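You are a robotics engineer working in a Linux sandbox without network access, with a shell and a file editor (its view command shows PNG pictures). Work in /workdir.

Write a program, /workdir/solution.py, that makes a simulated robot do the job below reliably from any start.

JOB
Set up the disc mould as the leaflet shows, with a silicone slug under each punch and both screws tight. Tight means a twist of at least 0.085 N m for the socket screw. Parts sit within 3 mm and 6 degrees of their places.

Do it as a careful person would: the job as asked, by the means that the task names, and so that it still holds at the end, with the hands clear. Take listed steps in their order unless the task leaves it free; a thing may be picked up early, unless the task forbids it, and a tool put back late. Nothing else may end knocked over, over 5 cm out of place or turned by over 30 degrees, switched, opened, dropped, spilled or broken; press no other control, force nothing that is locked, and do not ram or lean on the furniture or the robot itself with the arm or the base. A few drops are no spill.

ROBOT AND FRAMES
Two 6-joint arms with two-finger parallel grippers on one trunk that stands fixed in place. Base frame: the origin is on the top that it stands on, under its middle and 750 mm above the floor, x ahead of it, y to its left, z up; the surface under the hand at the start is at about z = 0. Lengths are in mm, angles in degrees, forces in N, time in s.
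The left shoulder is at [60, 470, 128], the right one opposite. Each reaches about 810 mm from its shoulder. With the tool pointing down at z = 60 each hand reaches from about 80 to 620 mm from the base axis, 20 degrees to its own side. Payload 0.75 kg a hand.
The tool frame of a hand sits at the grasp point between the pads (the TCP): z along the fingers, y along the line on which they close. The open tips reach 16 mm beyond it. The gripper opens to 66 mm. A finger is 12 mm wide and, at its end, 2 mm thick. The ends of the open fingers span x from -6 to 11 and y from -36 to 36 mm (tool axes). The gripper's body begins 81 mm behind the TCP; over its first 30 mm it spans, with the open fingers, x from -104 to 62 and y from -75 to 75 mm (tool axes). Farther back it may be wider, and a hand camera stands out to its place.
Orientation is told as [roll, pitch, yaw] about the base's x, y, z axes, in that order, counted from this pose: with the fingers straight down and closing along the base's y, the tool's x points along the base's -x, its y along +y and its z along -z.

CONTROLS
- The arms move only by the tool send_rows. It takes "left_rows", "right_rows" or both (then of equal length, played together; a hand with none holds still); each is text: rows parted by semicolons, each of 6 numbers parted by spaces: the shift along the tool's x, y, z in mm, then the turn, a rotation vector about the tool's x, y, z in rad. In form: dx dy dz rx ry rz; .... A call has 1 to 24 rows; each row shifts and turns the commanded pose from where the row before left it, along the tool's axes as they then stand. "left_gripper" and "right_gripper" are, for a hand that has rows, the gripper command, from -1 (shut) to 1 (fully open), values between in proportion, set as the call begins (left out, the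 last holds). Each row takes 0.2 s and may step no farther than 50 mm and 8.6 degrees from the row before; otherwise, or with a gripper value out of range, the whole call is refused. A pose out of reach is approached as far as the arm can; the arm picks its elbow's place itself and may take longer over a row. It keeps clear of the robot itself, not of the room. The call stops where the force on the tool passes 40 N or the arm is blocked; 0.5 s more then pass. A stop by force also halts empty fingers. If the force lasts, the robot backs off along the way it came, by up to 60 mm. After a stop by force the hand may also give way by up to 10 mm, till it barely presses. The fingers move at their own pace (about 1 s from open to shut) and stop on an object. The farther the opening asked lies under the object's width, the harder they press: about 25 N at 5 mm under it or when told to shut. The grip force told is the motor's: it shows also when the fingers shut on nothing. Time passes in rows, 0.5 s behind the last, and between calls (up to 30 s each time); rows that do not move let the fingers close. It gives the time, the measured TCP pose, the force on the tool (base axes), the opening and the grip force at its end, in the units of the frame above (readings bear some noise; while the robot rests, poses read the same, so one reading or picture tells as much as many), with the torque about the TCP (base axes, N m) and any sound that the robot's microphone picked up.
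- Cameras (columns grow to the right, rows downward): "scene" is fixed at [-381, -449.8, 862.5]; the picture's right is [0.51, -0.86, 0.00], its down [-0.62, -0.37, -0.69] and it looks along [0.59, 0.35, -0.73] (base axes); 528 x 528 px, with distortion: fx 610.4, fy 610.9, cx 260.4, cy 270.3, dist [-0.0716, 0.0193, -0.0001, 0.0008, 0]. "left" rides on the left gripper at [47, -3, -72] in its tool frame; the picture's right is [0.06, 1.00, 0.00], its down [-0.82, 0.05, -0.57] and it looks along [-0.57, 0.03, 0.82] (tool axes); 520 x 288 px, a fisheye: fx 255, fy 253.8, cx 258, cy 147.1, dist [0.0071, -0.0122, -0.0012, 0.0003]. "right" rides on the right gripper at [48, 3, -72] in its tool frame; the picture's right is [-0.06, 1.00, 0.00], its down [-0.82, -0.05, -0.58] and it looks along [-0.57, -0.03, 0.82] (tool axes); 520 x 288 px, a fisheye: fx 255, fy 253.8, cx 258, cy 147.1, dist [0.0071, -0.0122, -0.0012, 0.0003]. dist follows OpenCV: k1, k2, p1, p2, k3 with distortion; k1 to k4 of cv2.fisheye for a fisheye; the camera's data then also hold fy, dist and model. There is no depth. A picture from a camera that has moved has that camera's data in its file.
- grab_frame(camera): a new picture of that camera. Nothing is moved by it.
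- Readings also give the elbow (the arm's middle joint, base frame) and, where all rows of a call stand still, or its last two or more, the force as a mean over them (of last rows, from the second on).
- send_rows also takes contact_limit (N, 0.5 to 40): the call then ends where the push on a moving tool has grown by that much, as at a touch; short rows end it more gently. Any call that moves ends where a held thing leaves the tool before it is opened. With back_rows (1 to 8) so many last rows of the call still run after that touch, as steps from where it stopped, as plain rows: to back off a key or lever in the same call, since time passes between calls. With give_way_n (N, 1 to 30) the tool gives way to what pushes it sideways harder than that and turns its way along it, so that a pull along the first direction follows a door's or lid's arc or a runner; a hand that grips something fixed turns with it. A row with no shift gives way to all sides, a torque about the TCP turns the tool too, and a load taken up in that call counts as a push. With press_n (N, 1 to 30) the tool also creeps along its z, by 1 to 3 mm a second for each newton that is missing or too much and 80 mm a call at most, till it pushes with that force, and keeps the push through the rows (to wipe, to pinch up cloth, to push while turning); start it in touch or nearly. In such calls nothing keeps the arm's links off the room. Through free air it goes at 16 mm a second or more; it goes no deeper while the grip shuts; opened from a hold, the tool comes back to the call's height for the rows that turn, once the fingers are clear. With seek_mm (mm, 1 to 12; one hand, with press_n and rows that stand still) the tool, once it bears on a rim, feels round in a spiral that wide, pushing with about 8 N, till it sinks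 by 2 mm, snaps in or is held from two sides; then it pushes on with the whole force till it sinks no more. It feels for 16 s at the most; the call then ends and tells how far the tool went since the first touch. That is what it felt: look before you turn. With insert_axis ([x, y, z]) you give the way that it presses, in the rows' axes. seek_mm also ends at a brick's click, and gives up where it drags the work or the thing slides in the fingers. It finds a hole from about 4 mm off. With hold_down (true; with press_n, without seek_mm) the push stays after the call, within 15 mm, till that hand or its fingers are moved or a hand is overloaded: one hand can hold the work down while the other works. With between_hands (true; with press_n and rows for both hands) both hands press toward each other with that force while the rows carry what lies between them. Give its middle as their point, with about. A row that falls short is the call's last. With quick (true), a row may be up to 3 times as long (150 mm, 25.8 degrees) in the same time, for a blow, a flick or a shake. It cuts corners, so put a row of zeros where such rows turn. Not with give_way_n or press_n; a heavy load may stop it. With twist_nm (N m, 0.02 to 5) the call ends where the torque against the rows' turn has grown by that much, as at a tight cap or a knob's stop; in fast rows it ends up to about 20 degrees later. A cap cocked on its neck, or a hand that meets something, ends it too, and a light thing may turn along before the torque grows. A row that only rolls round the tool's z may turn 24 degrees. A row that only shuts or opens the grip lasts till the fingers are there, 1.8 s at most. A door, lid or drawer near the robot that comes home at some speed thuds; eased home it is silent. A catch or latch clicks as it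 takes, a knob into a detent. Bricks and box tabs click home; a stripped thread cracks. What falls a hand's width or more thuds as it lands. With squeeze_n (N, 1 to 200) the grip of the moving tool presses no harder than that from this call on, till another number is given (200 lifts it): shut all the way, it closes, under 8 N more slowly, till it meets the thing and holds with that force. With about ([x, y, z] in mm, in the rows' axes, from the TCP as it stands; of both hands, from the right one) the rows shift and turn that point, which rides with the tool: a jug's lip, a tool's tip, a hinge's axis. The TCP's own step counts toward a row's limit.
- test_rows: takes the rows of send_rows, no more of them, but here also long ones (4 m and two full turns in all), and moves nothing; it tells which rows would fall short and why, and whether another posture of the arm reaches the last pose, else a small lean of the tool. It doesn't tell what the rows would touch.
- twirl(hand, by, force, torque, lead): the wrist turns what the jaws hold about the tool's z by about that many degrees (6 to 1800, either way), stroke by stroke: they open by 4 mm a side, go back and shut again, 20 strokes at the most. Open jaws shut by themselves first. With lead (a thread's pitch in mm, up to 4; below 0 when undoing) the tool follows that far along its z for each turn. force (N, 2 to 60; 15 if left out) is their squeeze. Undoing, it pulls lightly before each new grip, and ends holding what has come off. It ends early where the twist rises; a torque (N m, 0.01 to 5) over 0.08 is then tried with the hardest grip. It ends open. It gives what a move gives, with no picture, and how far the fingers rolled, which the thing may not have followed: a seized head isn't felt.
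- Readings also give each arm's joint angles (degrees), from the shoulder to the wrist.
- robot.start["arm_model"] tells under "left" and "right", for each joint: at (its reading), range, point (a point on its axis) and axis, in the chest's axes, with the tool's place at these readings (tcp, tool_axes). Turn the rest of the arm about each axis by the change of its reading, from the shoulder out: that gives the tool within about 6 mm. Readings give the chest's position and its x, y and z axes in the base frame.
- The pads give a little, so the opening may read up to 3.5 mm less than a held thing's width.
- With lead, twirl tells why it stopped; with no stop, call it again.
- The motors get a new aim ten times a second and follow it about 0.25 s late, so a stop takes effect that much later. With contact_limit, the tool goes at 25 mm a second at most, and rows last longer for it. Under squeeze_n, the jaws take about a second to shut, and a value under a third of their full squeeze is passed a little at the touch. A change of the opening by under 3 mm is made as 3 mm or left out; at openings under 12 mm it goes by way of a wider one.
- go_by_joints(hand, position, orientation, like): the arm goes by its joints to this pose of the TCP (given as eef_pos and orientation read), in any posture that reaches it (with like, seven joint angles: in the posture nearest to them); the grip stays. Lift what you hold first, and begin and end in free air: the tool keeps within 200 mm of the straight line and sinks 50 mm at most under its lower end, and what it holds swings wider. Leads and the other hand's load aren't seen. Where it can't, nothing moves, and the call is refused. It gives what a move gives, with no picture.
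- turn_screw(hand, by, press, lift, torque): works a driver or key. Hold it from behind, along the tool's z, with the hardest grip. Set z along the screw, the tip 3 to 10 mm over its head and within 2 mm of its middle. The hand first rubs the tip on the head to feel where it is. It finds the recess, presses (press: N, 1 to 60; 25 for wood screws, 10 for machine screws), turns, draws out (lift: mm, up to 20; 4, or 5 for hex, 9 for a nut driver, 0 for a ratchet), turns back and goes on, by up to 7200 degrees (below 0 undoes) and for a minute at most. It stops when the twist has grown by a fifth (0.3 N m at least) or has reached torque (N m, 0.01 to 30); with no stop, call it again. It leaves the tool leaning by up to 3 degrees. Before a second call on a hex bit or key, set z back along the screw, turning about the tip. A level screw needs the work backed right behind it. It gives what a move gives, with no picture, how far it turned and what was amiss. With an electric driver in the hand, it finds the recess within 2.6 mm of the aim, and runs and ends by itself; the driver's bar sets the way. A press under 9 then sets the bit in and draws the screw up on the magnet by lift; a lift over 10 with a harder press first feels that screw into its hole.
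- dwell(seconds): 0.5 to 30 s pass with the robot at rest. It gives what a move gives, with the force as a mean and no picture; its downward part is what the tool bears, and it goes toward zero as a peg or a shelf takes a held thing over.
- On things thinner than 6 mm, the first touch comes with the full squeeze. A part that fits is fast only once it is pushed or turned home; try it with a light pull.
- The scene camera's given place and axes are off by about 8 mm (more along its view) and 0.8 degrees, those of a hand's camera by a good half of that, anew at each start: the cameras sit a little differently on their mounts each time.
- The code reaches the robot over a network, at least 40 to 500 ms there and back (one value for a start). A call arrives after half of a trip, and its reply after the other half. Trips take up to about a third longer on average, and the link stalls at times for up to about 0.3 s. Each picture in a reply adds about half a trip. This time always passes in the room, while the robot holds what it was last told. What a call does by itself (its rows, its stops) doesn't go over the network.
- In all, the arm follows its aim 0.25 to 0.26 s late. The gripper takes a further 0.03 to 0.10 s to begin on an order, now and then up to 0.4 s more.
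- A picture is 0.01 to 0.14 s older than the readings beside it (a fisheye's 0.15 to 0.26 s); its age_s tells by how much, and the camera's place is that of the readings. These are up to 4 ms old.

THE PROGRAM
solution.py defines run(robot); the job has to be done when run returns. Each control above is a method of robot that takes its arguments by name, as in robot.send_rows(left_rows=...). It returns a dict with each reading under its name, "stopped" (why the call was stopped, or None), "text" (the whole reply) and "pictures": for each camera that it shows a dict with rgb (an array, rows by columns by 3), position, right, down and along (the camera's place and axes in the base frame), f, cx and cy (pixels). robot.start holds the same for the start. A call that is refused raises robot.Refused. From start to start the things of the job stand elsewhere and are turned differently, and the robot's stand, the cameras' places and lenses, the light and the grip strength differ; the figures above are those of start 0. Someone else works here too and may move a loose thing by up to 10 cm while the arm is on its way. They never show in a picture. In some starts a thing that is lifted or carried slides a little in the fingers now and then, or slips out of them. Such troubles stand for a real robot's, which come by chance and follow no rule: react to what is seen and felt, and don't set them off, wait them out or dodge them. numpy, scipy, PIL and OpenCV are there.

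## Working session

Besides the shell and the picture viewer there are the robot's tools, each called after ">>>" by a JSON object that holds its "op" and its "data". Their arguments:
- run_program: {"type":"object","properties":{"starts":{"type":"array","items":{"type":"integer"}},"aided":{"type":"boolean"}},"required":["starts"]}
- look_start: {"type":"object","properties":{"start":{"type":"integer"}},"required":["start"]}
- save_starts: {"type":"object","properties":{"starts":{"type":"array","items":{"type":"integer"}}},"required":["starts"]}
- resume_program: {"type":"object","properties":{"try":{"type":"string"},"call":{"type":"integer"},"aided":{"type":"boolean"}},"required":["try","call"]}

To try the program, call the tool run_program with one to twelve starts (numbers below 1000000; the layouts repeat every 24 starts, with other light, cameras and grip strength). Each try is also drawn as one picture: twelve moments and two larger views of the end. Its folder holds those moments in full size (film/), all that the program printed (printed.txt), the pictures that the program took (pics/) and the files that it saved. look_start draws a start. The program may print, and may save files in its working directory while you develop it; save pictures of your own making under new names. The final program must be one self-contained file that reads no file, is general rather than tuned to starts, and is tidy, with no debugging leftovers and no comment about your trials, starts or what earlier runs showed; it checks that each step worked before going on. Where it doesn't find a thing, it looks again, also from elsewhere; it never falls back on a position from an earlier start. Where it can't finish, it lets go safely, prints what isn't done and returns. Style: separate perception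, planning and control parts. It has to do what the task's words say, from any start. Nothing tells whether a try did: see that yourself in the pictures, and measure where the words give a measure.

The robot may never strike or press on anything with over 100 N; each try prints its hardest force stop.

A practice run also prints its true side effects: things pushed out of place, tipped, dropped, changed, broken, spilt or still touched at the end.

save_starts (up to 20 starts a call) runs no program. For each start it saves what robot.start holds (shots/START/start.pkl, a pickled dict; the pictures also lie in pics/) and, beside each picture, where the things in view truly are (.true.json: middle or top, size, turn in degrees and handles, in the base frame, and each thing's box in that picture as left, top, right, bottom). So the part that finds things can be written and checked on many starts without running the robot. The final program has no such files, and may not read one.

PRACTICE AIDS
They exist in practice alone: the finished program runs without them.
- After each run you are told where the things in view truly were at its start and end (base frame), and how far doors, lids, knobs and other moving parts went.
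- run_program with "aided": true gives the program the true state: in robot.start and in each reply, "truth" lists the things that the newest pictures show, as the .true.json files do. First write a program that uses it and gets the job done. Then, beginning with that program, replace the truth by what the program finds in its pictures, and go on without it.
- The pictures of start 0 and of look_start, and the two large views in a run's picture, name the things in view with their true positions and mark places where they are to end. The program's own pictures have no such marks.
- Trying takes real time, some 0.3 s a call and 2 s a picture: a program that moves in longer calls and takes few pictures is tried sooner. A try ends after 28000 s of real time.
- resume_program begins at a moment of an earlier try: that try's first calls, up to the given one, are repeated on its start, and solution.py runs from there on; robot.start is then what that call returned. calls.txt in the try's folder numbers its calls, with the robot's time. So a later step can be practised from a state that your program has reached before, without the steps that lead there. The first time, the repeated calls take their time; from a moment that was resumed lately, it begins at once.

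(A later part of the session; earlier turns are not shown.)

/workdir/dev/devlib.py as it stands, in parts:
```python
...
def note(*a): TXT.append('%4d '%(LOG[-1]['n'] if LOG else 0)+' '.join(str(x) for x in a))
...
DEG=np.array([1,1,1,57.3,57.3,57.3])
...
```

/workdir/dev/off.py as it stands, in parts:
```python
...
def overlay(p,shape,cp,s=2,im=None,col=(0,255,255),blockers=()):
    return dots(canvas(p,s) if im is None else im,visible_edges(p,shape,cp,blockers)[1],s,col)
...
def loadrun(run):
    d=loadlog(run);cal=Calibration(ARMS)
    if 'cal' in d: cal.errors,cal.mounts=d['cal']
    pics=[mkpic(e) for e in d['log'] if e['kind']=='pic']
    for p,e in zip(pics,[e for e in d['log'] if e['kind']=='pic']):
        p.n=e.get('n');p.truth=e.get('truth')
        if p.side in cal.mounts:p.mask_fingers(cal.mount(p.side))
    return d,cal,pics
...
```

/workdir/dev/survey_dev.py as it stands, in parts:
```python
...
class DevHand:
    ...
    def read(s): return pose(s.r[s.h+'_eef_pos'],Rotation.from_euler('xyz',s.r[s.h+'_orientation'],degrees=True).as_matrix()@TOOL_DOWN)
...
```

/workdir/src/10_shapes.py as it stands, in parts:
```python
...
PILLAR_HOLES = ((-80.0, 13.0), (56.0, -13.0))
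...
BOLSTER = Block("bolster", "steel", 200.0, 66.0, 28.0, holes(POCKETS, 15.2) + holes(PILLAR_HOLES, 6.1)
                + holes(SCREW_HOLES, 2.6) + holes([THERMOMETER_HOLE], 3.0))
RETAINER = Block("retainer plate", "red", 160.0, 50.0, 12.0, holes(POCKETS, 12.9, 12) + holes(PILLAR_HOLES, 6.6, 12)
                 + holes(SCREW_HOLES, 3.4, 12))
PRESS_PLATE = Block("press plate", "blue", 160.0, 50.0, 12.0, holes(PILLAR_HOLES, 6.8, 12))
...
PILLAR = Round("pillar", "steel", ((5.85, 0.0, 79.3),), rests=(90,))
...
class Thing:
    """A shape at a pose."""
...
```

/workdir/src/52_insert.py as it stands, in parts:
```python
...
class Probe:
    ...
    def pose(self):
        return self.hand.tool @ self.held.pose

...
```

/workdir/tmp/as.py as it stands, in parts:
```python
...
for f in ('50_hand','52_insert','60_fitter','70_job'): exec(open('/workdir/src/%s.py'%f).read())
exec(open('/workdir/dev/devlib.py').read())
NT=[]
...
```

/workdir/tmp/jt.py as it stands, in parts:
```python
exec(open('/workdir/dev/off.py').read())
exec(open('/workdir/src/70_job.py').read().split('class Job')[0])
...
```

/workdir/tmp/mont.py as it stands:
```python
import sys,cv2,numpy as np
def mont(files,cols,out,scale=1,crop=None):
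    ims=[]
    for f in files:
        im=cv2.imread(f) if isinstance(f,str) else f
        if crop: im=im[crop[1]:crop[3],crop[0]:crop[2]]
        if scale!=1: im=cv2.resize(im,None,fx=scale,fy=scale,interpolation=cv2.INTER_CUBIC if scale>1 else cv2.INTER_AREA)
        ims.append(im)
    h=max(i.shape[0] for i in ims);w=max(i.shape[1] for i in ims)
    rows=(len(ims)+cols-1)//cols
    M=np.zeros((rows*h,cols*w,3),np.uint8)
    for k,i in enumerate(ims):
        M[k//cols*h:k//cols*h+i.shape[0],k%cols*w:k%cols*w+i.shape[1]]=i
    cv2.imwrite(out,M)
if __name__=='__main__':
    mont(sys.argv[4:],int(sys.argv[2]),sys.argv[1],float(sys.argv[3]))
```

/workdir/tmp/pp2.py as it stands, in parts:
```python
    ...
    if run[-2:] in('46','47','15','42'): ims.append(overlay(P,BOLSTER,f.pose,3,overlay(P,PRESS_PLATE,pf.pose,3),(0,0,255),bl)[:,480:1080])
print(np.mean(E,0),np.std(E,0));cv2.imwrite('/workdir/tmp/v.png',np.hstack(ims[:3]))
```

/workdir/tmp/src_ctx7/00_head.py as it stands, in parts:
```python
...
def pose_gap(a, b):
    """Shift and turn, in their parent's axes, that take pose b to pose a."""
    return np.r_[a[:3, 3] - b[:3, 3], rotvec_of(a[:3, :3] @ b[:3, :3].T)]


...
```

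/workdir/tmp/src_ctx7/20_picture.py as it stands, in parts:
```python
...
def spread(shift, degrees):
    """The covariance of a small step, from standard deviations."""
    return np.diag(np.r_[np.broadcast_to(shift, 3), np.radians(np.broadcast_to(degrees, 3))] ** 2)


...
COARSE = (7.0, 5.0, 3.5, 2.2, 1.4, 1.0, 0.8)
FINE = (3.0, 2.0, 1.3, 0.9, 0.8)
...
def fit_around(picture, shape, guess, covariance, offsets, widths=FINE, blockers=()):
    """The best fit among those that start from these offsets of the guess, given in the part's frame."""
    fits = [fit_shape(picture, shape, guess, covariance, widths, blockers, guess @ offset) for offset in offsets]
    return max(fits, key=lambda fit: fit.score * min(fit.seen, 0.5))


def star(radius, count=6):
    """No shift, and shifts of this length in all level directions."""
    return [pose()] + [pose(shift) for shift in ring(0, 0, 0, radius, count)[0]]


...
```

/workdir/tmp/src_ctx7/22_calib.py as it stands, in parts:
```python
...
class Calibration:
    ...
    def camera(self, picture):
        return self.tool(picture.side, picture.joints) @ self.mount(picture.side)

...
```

```bash
cd /workdir && cat src/10_shapes.py | sed -n 1,310p; cat dev/devlib.py
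```

```text
# ======================================================================================================
# Shapes
# ======================================================================================================

def ring(x, y, z, radius, count):
    """Points and tangents of a level circle."""
    angle = (np.arange(count) + 0.5) * 2 * np.pi / count
    cos, sin, one = np.cos(angle), np.sin(angle), np.ones(count)
    return np.c_[x + radius * cos, y + radius * sin, z * one], np.c_[-sin, cos, 0 * one]


def line(start, end, count):
    """Points and tangents of a straight edge."""
    start, span = np.array(start, float), np.subtract(end, start, dtype=float)
    share = (np.arange(count) + 0.5) / count
    return start + share[:, None] * span, np.tile(span / norm(span), (count, 1))


def join(curves):
    return np.vstack([c[0] for c in curves]), np.vstack([c[1] for c in curves])


def sight_span(start, end, low, high):
    """The shares of sight lines, from start to end, between which one coordinate lies within low..high."""
    run = np.where(np.abs(end - start) < 1e-9, 1e-9, end - start)
    a, b = (low - start) / run, (high - start) / run
    return np.minimum(a, b), np.maximum(a, b)


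@dataclass(frozen=True)
class Round:
    """A turned part, standing on z = 0: cylinders (radius, from z, to z), and the radius of a bore in its top.

    Its rests are the tilts at which it may lie once it has fallen over.
    """
    name: str
    colour: str
    steps: tuple
    bore: float = 0.0
    rests: tuple = ()

    @property
    def height(self):
        return self.steps[-1][2]

    @property
    def radius(self):
        return max(step[0] for step in self.steps)

    def top_edges(self):
        radii = [r for r in (self.steps[-1][0], self.bore) if r]
        return join([ring(0, 0, self.height, r, 24) for r in radii])

    def edges(self, eye):
        """The edges that an eye at this place of the part's frame can see."""
        curves = [ring(0, 0, self.height, self.bore, 36)] if self.bore else []
        bearing, distance = np.arctan2(eye[1], eye[0]), norm(eye[:2])
        for radius, low, high in self.steps:
            count = int(np.clip(4 * radius, 20, 48))
            curves += [ring(0, 0, low, radius, count), ring(0, 0, high, radius, count)]
            if distance > 1.3 * radius:
                for angle in bearing + np.arccos(radius / distance) * np.array([-1, 1]):
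                    x, y = radius * np.cos(angle), radius * np.sin(angle)
                    curves.append(line((x, y, low), (x, y, high), int(np.clip((high - low) / 2.5, 2, 30))))
        points, tangents = join(curves)
        seen = ~self.hides(points, eye, -0.05)
        return points[seen], tangents[seen]

    def hides(self, points, eye, swell):
        hidden = np.zeros(len(points), bool)
        run = (eye - points)[:, :2]
        nearest = -(points[:, :2] * run).sum(1) / ((run ** 2).sum(1) + 1e-9)
        for radius, low, high in self.steps:
            first, last = sight_span(points[:, 2], eye[2], low - swell, high + swell)
            first, last = np.maximum(first, 0), np.minimum(last, 1)
            share = np.clip(nearest, first, np.maximum(first, last))
            hidden |= (first < last) & (norm(points[:, :2] + share[:, None] * run, axis=1) < radius + swell)
        return hidden

    def face(self):
        """Points of the top face."""
        outer = self.steps[-1][0]
        radii = [(outer + self.bore) / 2] if self.bore else [0.3 * outer, 0.65 * outer]
        return join([ring(0, 0, self.height, r, 16) for r in radii])[0]

    def surround(self, margin):
        """Points of the ground around it."""
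        return ring(0, 0, 0, self.radius + margin, 24)[0]

    def skin(self):
        """Points all over it."""
        return np.vstack([ring(0, 0, z, r, 8)[0] for r, low, high in self.steps
                          for z in np.linspace(low, high, int((high - low) / 15) + 2)])

    def distance(self, points):
        out = norm(points[:, :2], axis=1)
        return np.min([np.hypot(np.maximum(out - r, 0), np.maximum(np.maximum(low - points[:, 2], points[:, 2] - high), 0))
                       for r, low, high in self.steps], axis=0)


@dataclass(frozen=True)
class Block:
    """A flat part, lying on z = 0 about its middle, with holes (x, y, radius) in its top."""
    name: str
    colour: str
    length: float
    width: float
    height: float
    holes: tuple = ()
    rests = ()

    def corners(self, z, margin=0.0):
        x, y = self.length / 2 + margin, self.width / 2 + margin
        return np.array([(x, y, z), (-x, y, z), (-x, -y, z), (x, -y, z)])

    def rim(self, z, spacing, margin=0.0):
        corners = self.corners(z, margin)
        return [line(a, b, int(norm(b - a) / spacing) + 1) for a, b in zip(corners, np.roll(corners, -1, 0))]

    def top_edges(self):
        return join(self.rim(self.height, 8) + [ring(x, y, self.height, r, 16) for x, y, r in self.holes if r > 5])

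    def edges(self, eye):
        return join(self.rim(self.height, 3.5)
                    + [ring(x, y, self.height, r, int(np.clip(3.5 * r, 12, 40))) for x, y, r in self.holes])

    def hides(self, points, eye, swell):
        half = np.array([self.length, self.width, self.height]) / 2
        middle = UP * half
        first, last = sight_span(points, eye, middle - half - swell, middle + half + swell)
        return np.maximum(first.max(1), 0) < np.minimum(last.min(1), 1)

    def face(self):
        x, y = np.meshgrid(np.linspace(-0.46, 0.46, 13) * self.length, np.linspace(-0.38, 0.38, 4) * self.width)
        points = np.c_[x.ravel(), y.ravel(), np.full(x.size, self.height)]
        for x, y, radius in self.holes:
            points = points[norm(points[:, :2] - (x, y), axis=1) > radius + 2]
        return points

    def surround(self, margin):
        return join(self.rim(0, 15, margin))[0]

    def skin(self):
        return join(self.rim(0, 20) + self.rim(self.height, 20) + [(self.corners(0), self.corners(0))])[0]

    def distance(self, points):
        half = np.array([self.length, self.width, self.height]) / 2
        return norm(np.maximum(np.abs(points - UP * half) - half, 0), axis=1)


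@dataclass(frozen=True)
class Stack:
    """Things that are put together and seen as one."""
    members: tuple

    def edges(self, eye):
        curves = []
        for member in self.members:
            points, tangents = member.shape.edges(carry(inv(member.pose), eye))
            points, tangents = carry(member.pose, points), tangents @ member.pose[:3, :3].T
            seen = ~hidden_by([other for other in self.members if other is not member], points, eye)
            curves.append((points[seen], tangents[seen]))
        return join(curves)


def hidden_by(things, points, eye, swell=0.7):
    hidden = np.zeros(len(points), bool)
    for thing in things:
        own = inv(thing.pose)
        hidden |= thing.shape.hides(carry(own, points), carry(own, eye), swell)
    return hidden


def holes(places, radius, shift=0.0):
    return tuple((x + shift, y, radius) for x, y in places)


# Places in the bolster's frame; its x runs toward the thermometer's end.
POCKETS = ((-48.0, 0.0), (-12.0, 0.0), (24.0, 0.0))
SCREW_HOLES = ((-80.0, -13.0), (56.0, 13.0))
PILLAR_HOLES = ((-80.0, 13.0), (56.0, -13.0))
THERMOMETER_HOLE = (88.0, 0.0)
PLATE_MIDDLE = (-12.0, 0.0)

BOLSTER = Block("bolster", "steel", 200.0, 66.0, 28.0, holes(POCKETS, 15.2) + holes(PILLAR_HOLES, 6.1)
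                + holes(SCREW_HOLES, 2.6) + holes([THERMOMETER_HOLE], 3.0))
RETAINER = Block("retainer plate", "red", 160.0, 50.0, 12.0, holes(POCKETS, 12.9, 12) + holes(PILLAR_HOLES, 6.6, 12)
                 + holes(SCREW_HOLES, 3.4, 12))
PRESS_PLATE = Block("press plate", "blue", 160.0, 50.0, 12.0, holes(PILLAR_HOLES, 6.8, 12))
RACK = Block("rack", "beige", 240.0, 40.0, 26.0)
INSERT = Round("insert", "steel", ((14.75, 0.0, 18.3), (12.25, 18.3, 39.6)), bore=9.0, rests=(90, 180))
SLUG = Round("slug", "white", ((8.3, 1.0, 10.3),), rests=(90,))
PUNCH = Round("punch", "brass", ((8.4, 0.0, 16.0), (11.95, 16.0, 26.7)), rests=(76, 180))
SCREW = Round("screw", "black", ((2.5, 0.0, 19.0), (4.65, 19.0, 26.0)), rests=(83, 180))
PILLAR = Round("pillar", "steel", ((5.85, 0.0, 79.3),), rests=(90,))
THERMOMETER = Round("thermometer", "white", ((2.9, 0.0, 37.5), (14.6, 37.5, 46.5)), rests=(73, 90, 180))
KEY_STAND = Block("key's stand", "beige", 60.0, 45.0, 18.0)
KEY_ROOM = Block("hex key", "black", 130.0, 50.0, 23.0)
RACK_SLOTS = ((SCREW, -99.5, 13.0), (SCREW, -57.5, 13.0), (PILLAR, -10.0, 4.0), (PILLAR, 40.0, 4.0),
              (THERMOMETER, 98.0, 4.0))
RACKED = (SCREW, PILLAR, THERMOMETER)
BORE_BOTTOM, SLUG_THICKNESS, SLUG_TOP_RADIUS = 20.0, 11.0, 7.6
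LEAFLET_WIDTH, LEAFLET_HEIGHT, LEAFLET_LEAN = 400.0, 300.0, 22.0

# The point of the tool, between the fingertips, at which parts are gripped.
PINCH = np.array([3.0, 0.0, 15.5])


class Fingers:
    """The fingers in the tool's frame. Their y is counted outward from the half opening."""

    TIP_NEAR = np.array([8.47, 0.22, 16.7])
    TIP_FAR = np.array([-1.52, -0.09, 15.76])
    ROOT_FAR = np.array([-21.83, 5.59, -40.0])
    BACK_NEAR = np.array([17.15, 22.87, -30.0])

    def __init__(self, opening):
        self.opening = opening

    def both(self, points):
        return [np.multiply(points, (1, side, 1)) + (0, side * self.opening / 2, 0) for side in (-1, 1)]

    def edges(self, eye):
        curves = []
        for near, far, root, back in self.both([self.TIP_NEAR, self.TIP_FAR, self.ROOT_FAR, self.BACK_NEAR]):
            curves += [line(0.85 * near + 0.15 * far, 0.15 * near + 0.85 * far, 8), line(far, root, 30),
                       line(near, 0.4 * near + 0.6 * back, 24)]
        return join(curves)

    def outlines(self):
        """For each finger, its outline from the back over the tip to the root."""
        near, far, root, back = self.TIP_NEAR, self.TIP_FAR, self.ROOT_FAR, self.BACK_NEAR
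        return self.both([back, (back + near) / 2, near, far, (far + root) / 2, root, 1.3 * root - 0.3 * far])


@dataclass(eq=False)
class Thing:
    """A shape at a pose."""
    shape: object
    pose: np.ndarray

    @property
    def place(self):
        return self.pose[:3, 3]

    @property
    def middle(self):
        return carry(self.pose, UP * self.shape.height / 2)

    @property
    def fallen(self):
        return tilt_of(self.pose) > 45

    def seen_from(self, frame):
        return Thing(self.shape, inv(frame) @ self.pose)


def tilted(shape, middle, yaw, tilt):
    """The pose of a part with its middle at this place, and its top tilted toward this yaw."""
    return flat_pose(*middle[:2], yaw, middle[2]) @ pose(rotation=turn((0, np.radians(tilt), 0))) @ pose(-UP * shape.height / 2)


def resting(shape, place, yaw, tilt):
    """The pose of a part that rests on the bench with its middle over this place."""
    if not tilt:
        return flat_pose(*place[:2], yaw)
    sunk = tilted(shape, (*place[:2], 0), yaw, tilt)
    return shifted(sunk, -UP * carry(sunk, [(r, 0, z) for r, low, high in shape.steps for z in (low, high)])[:, 2].min())


def nearest_rest(shape, matrix):
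    return min((0, *shape.rests), key=lambda rest: abs(rest - tilt_of(matrix)))


def yaw_at(shape, matrix, tilt):
    """The way in which a part points at this tilt. A turned part that stands has no yaw."""
    if isinstance(shape, Block):
        return yaw_of(matrix)
    return np.degrees(np.arctan2(matrix[1, 2], matrix[0, 2])) if tilt % 180 else 0.0


def is_propped(shape, matrix):
    """Whether a part could not rest at this tilt on a level."""
    return abs(nearest_rest(shape, matrix) - tilt_of(matrix)) > 10


def at_rest(shape, matrix):
    """The pose with its tilt set right, unless the part is propped."""
    propped = is_propped(shape, matrix)
    if propped and isinstance(shape, Block):
        return matrix
    tilt = tilt_of(matrix) if propped else nearest_rest(shape, matrix)
    return tilted(shape, Thing(shape, matrix).middle, yaw_at(shape, matrix, tilt), tilt)


def on_bench(shape, matrix):
    """The nearest pose in which a part rests on the bench."""
    tilt = nearest_rest(shape, matrix)
    return resting(shape, Thing(shape, matrix).middle, yaw_at(shape, matrix, tilt), tilt)


MAST = (Thing(Round("mast", "grey", ((51.0, 0.0, 42.0), (37.0, 42.0, 102.0))), pose()),
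        Thing(Round("pole", "grey", ((21.0, 0.0, 600.0),)), pose((-3, 0, 95), turn((0, np.radians(-18), 0)))))
ARM_FOOT = Round("arm's foot", "black", ((108.0, 0.0, 78.0), (50.0, 78.0, 150.0)))
ARM_FEET = {"left": Thing(ARM_FOOT, pose((60, 470, 0))), "right": Thing(ARM_FOOT, pose((60, -470, 0)))}


# ---- dev only ----
import pickle
np.set_printoptions(precision=2,suppress=True,linewidth=200)
LOG=[];TXT=[]
def note(*a): TXT.append('%4d '%(LOG[-1]['n'] if LOG else 0)+' '.join(str(x) for x in a))
class Spy:
    def __init__(s,robot): s._r=robot;s.start=robot.start;s.Refused=robot.Refused;s.last=robot.start;s.n=0;s.tag=''
    def __getattr__(s,name):
        f=getattr(s._r,name)
        def g(**k):
            r=f(**k);s.n+=1
            if name=='grab_frame': LOG.append(dict(kind='pic',n=s.n,tag=s.tag,h=k['camera'],r=s.last,pic=r['pictures'][k['camera']],truth=r.get('truth')))
            else:
                rr={a:b for a,b in r.items() if a!='pictures'};LOG.append(dict(kind=name,n=s.n,k=k,r=rr,tag=s.tag))
                if name!='test_rows': s.last=rr
            return r
        return g
def dump(robot,**extra):
    pickle.dump(dict(log=LOG,start=robot.start,**extra),open('log.pkl','wb'));open('notes.txt','w').write('\n'.join(TXT)+'\n')
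def tpose(t): return flat_pose(t['centre'][0],t['centre'][1],t['yaw'],t['foot_top_z'][0])
def nominal_mount(start,h):
    p=start['pictures'][h];return inv(read_pose(start,h))@pose(p['position'],Rotation.from_matrix(np.c_[p['right'],p['down'],p['along']]).as_matrix())
DEG=np.array([1,1,1,57.3,57.3,57.3])
NAMES={'cavity insert':INSERT,'retainer plate':RETAINER,'press plate':PRESS_PLATE,'brass punch':PUNCH,'silicone slug':SLUG,'socket screw':SCREW,'guide pillar':PILLAR,'stem thermometer':THERMOMETER,'mould bolster':BOLSTER}
def true_of(seat,bench):
    T=next((e['truth'] for e in LOG[::-1] if e['kind']=='pic'),None) or [];p=carry(bench.mould.pose,(*seat.place,0))
    return [(t['foot_top_z'],t['tilt'],t['yaw']) for t in T if NAMES.get(t['name']) is seat.shape and norm(t['centre'][:2]-p[:2])<17]
def _fixed():
    d={k:v for k,v in globals().items() if isinstance(v,(Round,Block))}
    d.update({'seat%d'%k:m for k,m in enumerate(SEATS)});return d
CLASSES=lambda:{k:v for k,v in globals().items() if isinstance(v,type) and v.__module__==__name__}
def save_state(F,robot,name):
    ids={id(v):k for k,v in {**_fixed(),**CLASSES()}.items()};ids[id(robot)]='robot'
    class P(pickle.Pickler):
        def persistent_id(s,o): return ids.get(id(o))
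    with open(name,'wb') as f:P(f).dump(F)
def load_state(robot,name):
    d={**_fixed(),**CLASSES(),'robot':robot}
    class U(pickle.Unpickler):
        def persistent_load(s,k): return d[k]
    return U(open(name,'rb')).load()
def true_play():
    T={t['name']:t for t in next((e['truth'] for e in LOG[::-1] if e['kind']=='pic'),None) or []}
    if 'mould bolster' in T and 'press plate' in T: return carry(inv(tpose(T['mould bolster'])),T['press plate']['centre'])[:2]+(12,0)
```

```bash
cd /workdir && cat > tmp/pl.py <<'EOF'
exec(open('/workdir/dev/off.py').read())
import re
exec(open('/workdir/dev/devlib.py').read().split('def true_of')[0].split('NAMES=')[0].replace('def note(*a): TXT','def note(*a): 0 and TXT'))
ims=[]
for a in sys.argv[1].split(','):
    r,n=a.split(':');n=int(n);d,cal,pics=loadrun(r)
    p=[p for p in pics if p.n==n][0]
    B=d['B'];plate=Thing(PRESS_PLATE,pose((-12,0,68)))
    guess=inv(cal.camera(p))@B@plate.pose
    top=fit_around(p,plate.shape,guess,spread((3,3,2.5),(0.2,0.2,1)),star(3),COARSE[2:])
    under=top.pose@inv(plate.pose)
    mem=[plate,Thing(RETAINER,pose((-12,0,28)))]+[Thing(PILLAR,pose((*h,10))) for h in PILLAR_HOLES]
    bl=[Thing(m.shape,under@m.pose) for m in mem]
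    base=fit_around(p,BOLSTER,under,spread((3,3,0.3),(0.05,0.05,1)),star(3),FINE,bl)
    print(a,pose_gap(inv(base.pose)@top.pose,plate.pose)*DEG,base.score,'eye',inv(base.pose)[:3,3].round())
    im=overlay(p,PRESS_PLATE,top.pose,3);im=overlay(p,BOLSTER,base.pose,3,im,(0,0,255),bl)
    ims.append(im)
cv2.imwrite('/workdir/tmp/v.png',np.vstack(ims))
EOF
python tmp/pl.py 037_start56:1282,037_start62:1229
```

```text
037_start56:1282 [ 4.4   1.58 -0.2  -0.    0.01 -0.63] 0.9006571852036889 eye [122. -13. 190.]
037_start62:1229 [ 3.41  0.48 -0.08 -0.    0.   -0.2 ] 0.9723042916043001 eye [116. -23. 192.]
```

View /workdir/tmp/v.png

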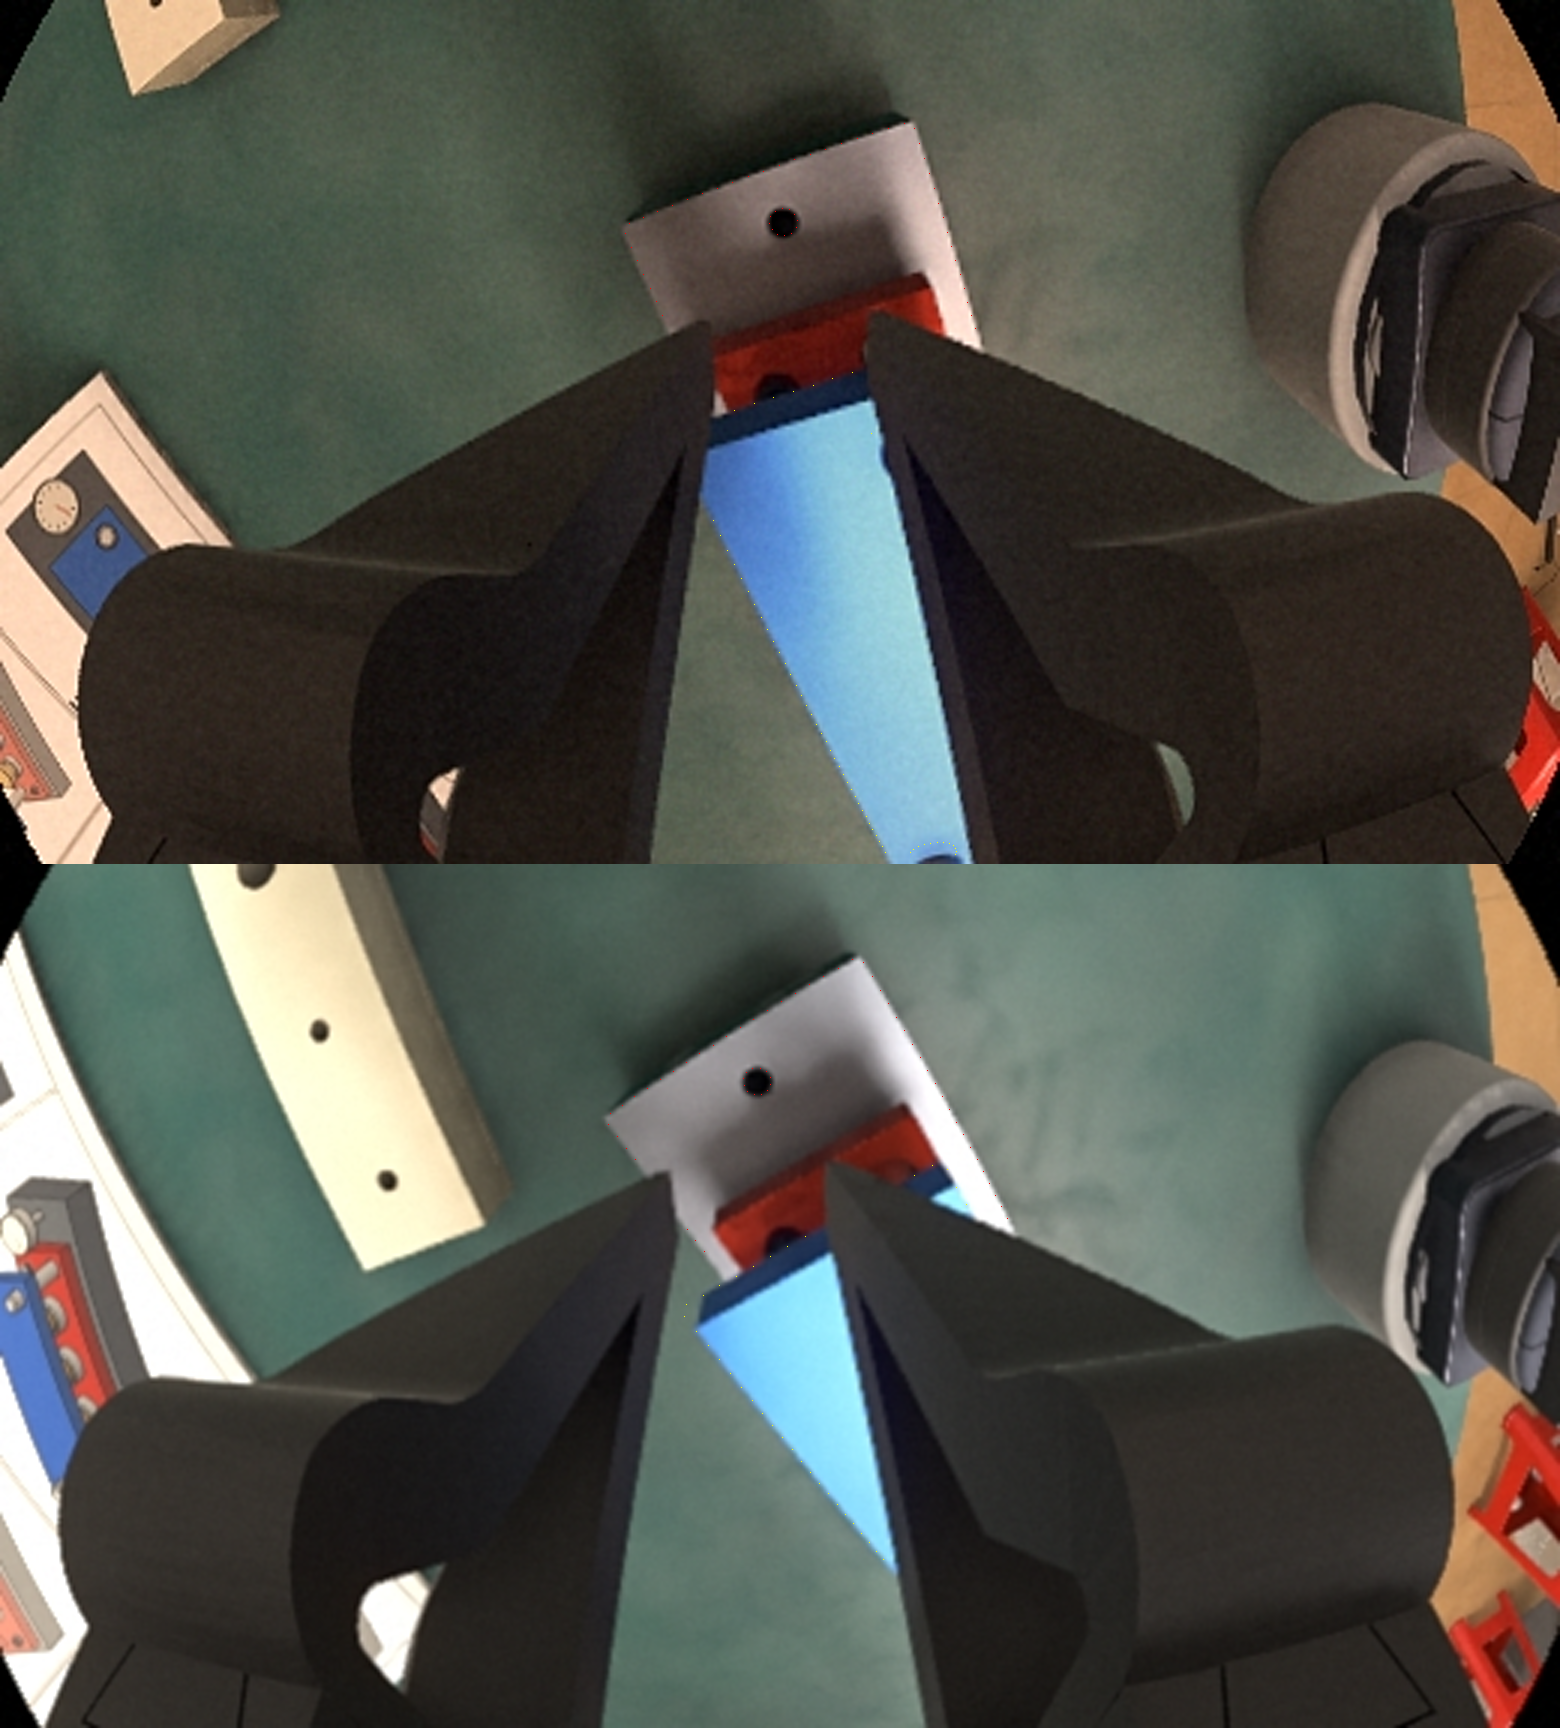

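```bash
cd /workdir && cat src/32_plan.py src/52_insert.py
```

```text
# ======================================================================================================
# Planning: clearances and paths
# ======================================================================================================

# Balls (x, y, z, radius) that cover the gripper, in the tool's frame; a finger's y counts from the half opening.
FINGER_BALLS = np.array([(0.5, 1, 14.5, 1.8), (6.5, 1, 14.5, 1.8), (-1, 2.5, 8, 3), (7, 2.5, 8, 3), (-3, 4.5, 0, 4.5),
                         (7, 4.5, 0, 4.5), (-5, 7, -10, 7), (8, 7, -10, 7), (-9, 11, -25, 11), (8, 11, -25, 11),
                         (-12, 13, -45, 16), (12, 13, -45, 16), (0, 13, -62, 20)], float)
BODY_BALLS = np.array([(0, y, -85, 26) for y in (-62, -31, 0, 31, 62)]
                      + [(x, y, z, 30) for x, z in ((-95, -117), (-68, -122)) for y in (-10, 10)]
                      + [(-35, 0, -115, 32), (48, 0, -82, 19), (0, 0, -120, 40), (0, 0, -160, 40), (0, 0, -200, 42)], float)
LINK_RADIUS = 38.0
MOST_OVERHANG = {"left": 150.0, "right": 48.0}


class Space:
    """The room that one hand has among obstacles, with its fingers so far open and perhaps a thing in them."""

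    def __init__(self, side, obstacles, opening, held=None):
        self.side, self.arm = side, Arm(side)
        self.obstacles = [*obstacles, *MAST, ARM_FEET[side]]
        fingers = FINGER_BALLS + (0, opening / 2, 0, 0)
        self.balls = np.vstack([fingers, fingers * (1, -1, 1, 1), BODY_BALLS])
        if held is not None:
            skin = carry(held.pose, held.shape.skin())
            self.balls = np.vstack([self.balls, np.c_[skin, np.full(len(skin), 4.0)]])

    def clearance(self, postures):
        """For each posture, the least gap to anything. Past a joint limit it is below zero."""
        centres, limits = [], []
        for joints in postures:
            _, points, tool = self.arm.chain(joints)
            forearm = points[2] + np.linspace(0, 0.85, 6)[:, None] * (points[4] - points[2])
            centres.append(np.vstack([carry(tool, self.balls[:, :3]), forearm]))
            limits.append(min(5 * self.arm.margin(joints), MOST_OVERHANG[self.side] - self.arm.overhang(joints)))
        centres, radii = np.array(centres), np.r_[self.balls[:, 3], np.full(6, LINK_RADIUS)]
        gaps = centres[..., 2] + np.where(radii > 10, 0, 6)
        flat = centres.reshape(-1, 3)
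        for thing in self.obstacles:
            gaps = np.minimum(gaps, thing.shape.distance(carry(inv(thing.pose), flat)).reshape(gaps.shape))
        limits = np.array(limits)
        return np.minimum((gaps - radii).min(1), np.where(limits < 0, limits, np.inf))

    def postures(self, tools):
        """Joints for tool poses, and their clearances; out of reach they are far below zero."""
        postures = [self.arm.joints(tool) for tool in tools]
        reached = [norm(pose_gap(self.arm.tool(joints), tool)[:3]) < 0.5 for joints, tool in zip(postures, tools)]
        return np.array(postures), np.where(reached, self.clearance(postures), -100.0)

    def passable(self, start, end, slack):
        """Whether the way keeps its distance; near its ends, as much as these ends have will do."""
        count = int(np.abs((end - start) / (3, 3, 3, 8, 6, 10)).max()) + 3
        gaps = self.clearance(np.linspace(start, end, count))
        steps = np.arange(count)
        return np.all(gaps >= np.minimum(slack, np.minimum(gaps[0] + 2 * steps, gaps[-1] + 2 * steps[::-1]) - 1.5))

    def stations(self, start, end):
        """Postures that a path from start to end may go by, the shortest detours first."""
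        over = [self.arm.joints(shifted(self.arm.tool(joints), shift + UP * rise))
                for joints in (start, (start + end) / 2, end) for rise in (35, 80, 130)
                for shift in [0 * UP, *ring(0, 0, 0, 0.8 * rise, 6)[0]]]
        high = [np.array([waist, shoulder, elbow, 0, pitch, roll])
                for waist in (start[0], (start[0] + end[0]) / 2, end[0], 40, 65)
                for shoulder, elbow, pitch in ((-8, 100, 105), (-8, 85, 110), (5, 85, 100))
                for roll in (start[5], (start[5] + end[5]) / 2, end[5])]
        options = np.array(over + high)
        options = options[self.clearance(options) > 20]
        return sorted(options, key=lambda via: effort(start, via) + effort(via, end))

    def path(self, start, end):
        """Stations in joint space after the start."""
        for slack in (20.0, 8.0):
            if self.passable(start, end, slack):
                return [end]
            stations = self.stations(start, end)
            outward, inward = [], []
            for via in stations:
                leaves, arrives = self.passable(start, via, slack), self.passable(via, end, slack)
                if leaves and arrives:
                    return [via, end]
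                outward += [via] * bool(leaves)
                inward += [via] * bool(arrives)
            for first, second in sorted(itertools.product(outward[:12], inward[:12]), key=lambda pair: effort(*pair)):
                if self.passable(first, second, slack):
                    return [first, second, end]
        raise Trouble(f"the {self.side} arm finds no free way")


def effort(start, end):
    return norm((end - start) * (1, 1, 1, 0.4, 0.5, 0.15))


# ======================================================================================================
# Control: setting a held part into a hole, and turning a screw
# ======================================================================================================

class Probe:
    """Fine moves of a held part's foot, made with as few joints as will do.

    The force readings are too rough for light parts. A touch shows instead as a lag: the foot stays behind its
    command, and the soft arm presses with about 1.5 N for each millimetre of it. Sideways the wrist gives easily,
    so a chamfer guides the part.
    """

    TOUCH = 3.0
    ENTRY = 2.6
    MOST_FORCE = 10.0

    def __init__(self, hand):
        self.hand, self.held = hand, hand.held
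        self.free_lag = self.lag

    @property
    def pose(self):
        return self.hand.tool @ self.held.pose

    @property
    def height(self):
        return self.pose[2, 3]

    @property
    def lag(self):
        hand = self.hand
        return carry(hand.arm.tool(hand.joints) - hand.command, self.held.place)[2]

    @property
    def slopes(self):
        return self.hand.slopes(self.held.place)

    def bears(self, lag):
        """Whether the foot stays so far behind, or the force on it is more than friction accounts for."""
        return self.lag - self.free_lag > lag or self.hand.force[2] > self.MOST_FORCE

    def back_off(self, rise=5.0):
        """Lifts the foot clear, by the shoulder alone."""
        height = self.height + rise
        for _ in range(8):
            if self.height > height:
                break
            self.hand.nudge(SHOULDER * max(rise, 2.0) / self.slopes[2, 1])

    def centre(self, place):
        """Lifts the foot just off what it rests on, and steers it over a place."""
        self.back_off(1.0)
        for _ in range(2):
            if self.hand.home_in(carry(self.hand.tool, PINCH) + (place - self.pose[:3, 3]) * (1, 1, 0)) < 1.2:
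                break
        note('     centred', self.pose[:3, 3] - place)  #DEV

    def enter(self, goal):
        """Comes down by the shoulder while waist and wrist steer. Tells whether the foot went in at the goal pose."""
        flat = isinstance(self.held.shape, Block)
        self.free_lag, tolerance = np.inf, 0.6
        for _ in range(36):
            before, slopes, off = self.height, self.slopes, pose_gap(goal, self.pose)
            gap = -off[2]
            if gap < -self.ENTRY:
                return True
            if gap < 1.5 and not np.isfinite(self.free_lag):
                self.free_lag = self.lag
            if self.bears(self.TOUCH if gap < 1.5 else 2 * self.TOUCH):
                return False
            steer = steering(slopes, off[:3], off[5] if flat else None) * (1 - SHOULDER)
            miss = norm((slopes @ steer)[[0, 1, 5]] * (1, 1, 65 * flat))
            steers = miss > (0.4 if gap > 0.8 else 1.1)
            waits = gap < 4 and miss > tolerance and steers
            tolerance += 0.12 * waits
            down = 0 if waits else np.clip(gap - 2.5, 1.7, 3)
            self.hand.nudge(np.clip(0.6 * steer, -0.8, 0.8) * steers - SHOULDER * down / slopes[2, 1])
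            note('     gap %.1f miss %.1f down %.1f lag %.1f' % (gap, miss, down, self.lag - self.free_lag), (self.pose - goal)[:3, 3], self.hand.force[2])  #DEV
            if down and goal[2, 3] + 0.8 < self.height < before - 0.8:
                self.free_lag = self.lag
        return False

    def sink(self, height):
        """Goes straight down to a height, or until it bears on something."""
        for _ in range(40):
            if self.height < height or self.bears(self.TOUCH + 1):
                break
            self.hand.nudge(np.linalg.solve(self.slopes, np.r_[0, 0, -2.2, 0, 0, 0]))
        note('     sunk %.1f lag %.1f' % (self.height - height, self.lag - self.free_lag), self.hand.force[2])  #DEV

    def wiggle(self, radius, twist):
        """Leans round a circle by waist and wrist, and twists to and fro by some degrees."""
        slopes = self.slopes
        across, along = radius / norm(slopes[:2, 0]), radius / norm(slopes[:3, 4])
        offsets = [np.sin(angle / 4) * (WAIST * across * np.cos(angle) + PITCH * along * np.sin(angle)
                                        + ROLL * twist * np.sin(1.5 * angle)) for angle in np.linspace(0, 4 * np.pi, 17)]
        self.hand.nudge(*np.diff(offsets, axis=0))


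class Turner:
    """Turns a screw with the fingertips, stroke by stroke. The wrist alone moves, so that the arm keeps its height."""

    SLOW, QUICK = 8.0, 21.0   # degrees a row

    def __init__(self, hand, foot, first, last):
        self.hand, self.foot, self.first, self.span = hand, foot, first, first - last
        self.squeeze = 0.0

    @property
    def start(self):
        return turning_pose(self.foot, self.first)

    @property
    def advance(self):
        """How far one stroke takes a free screw down."""
        return SCREW_PITCH * self.span / 360

    def roll(self, degrees, pace, **options):
        """Rolls clockwise around the point between the fingertips. Returns why it was stopped, if it was."""
        arm, count = self.hand.arm, int(abs(degrees) / pace) + 1
        path = [self.hand.joints]
        centre = carry(arm.tool(path[0]), PINCH)
        for _ in range(count):
            joints = path[-1] + ROLL * arm.sign * degrees / count
            point = carry(arm.tool(joints), PINCH)
            joints[3:5] += np.linalg.solve(arm.jacobian(joints, point)[:2, 3:5], (centre - point)[:2])
            path.append(joints)
        return self.hand.turn_joints([*np.diff(path, axis=0), np.zeros(6)], quick=pace > self.SLOW, **options)

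    def stroke(self, pace, **options):
        """Grips the head, rolls, opens and rolls back. Tells whether the twist asked for has ended the roll."""
        hand = self.hand
        if norm(pose_gap(hand.tool, self.start)[:3]) > 4:
            hand.slide(self.start, 5)
        hand.regain_step()
        if hand.home_in(carry(self.start, PINCH)) > 1.8:
            hand.home_in(carry(self.start, PINCH))
        hand.set_opening(0)
        gripped, self.squeeze, before = hand.grips(2 * SCREW.radius), hand.squeeze, hand.joints[5]
        was = hand.opening, carry(hand.tool, PINCH) - carry(self.start, PINCH)  #DEV
        stopped = gripped and self.roll(self.span, pace, **options)
        note('  stroke', pace, options, *was, self.squeeze, hand.opening, carry(hand.tool, PINCH) - carry(self.start, PINCH), 'turned %.0f' % abs(hand.joints[5] - before), stopped and stopped[:90])  #DEV
        if stopped:
            hand.relax()
        hand.set_opening(TURNING_OPENING)
        if not gripped:
            raise Absent("the fingers find no screw's head")
        hand.insist(self.roll((before - hand.joints[5]) * hand.arm.sign, self.QUICK))
        return "torque grew" in (stopped or "")

    def reaches(self, twist, strokes):
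        """Whether the screw bears this twist, in N m, within so many strokes."""
        return any(self.stroke(self.SLOW, twist_nm=twist) for _ in range(strokes))
```

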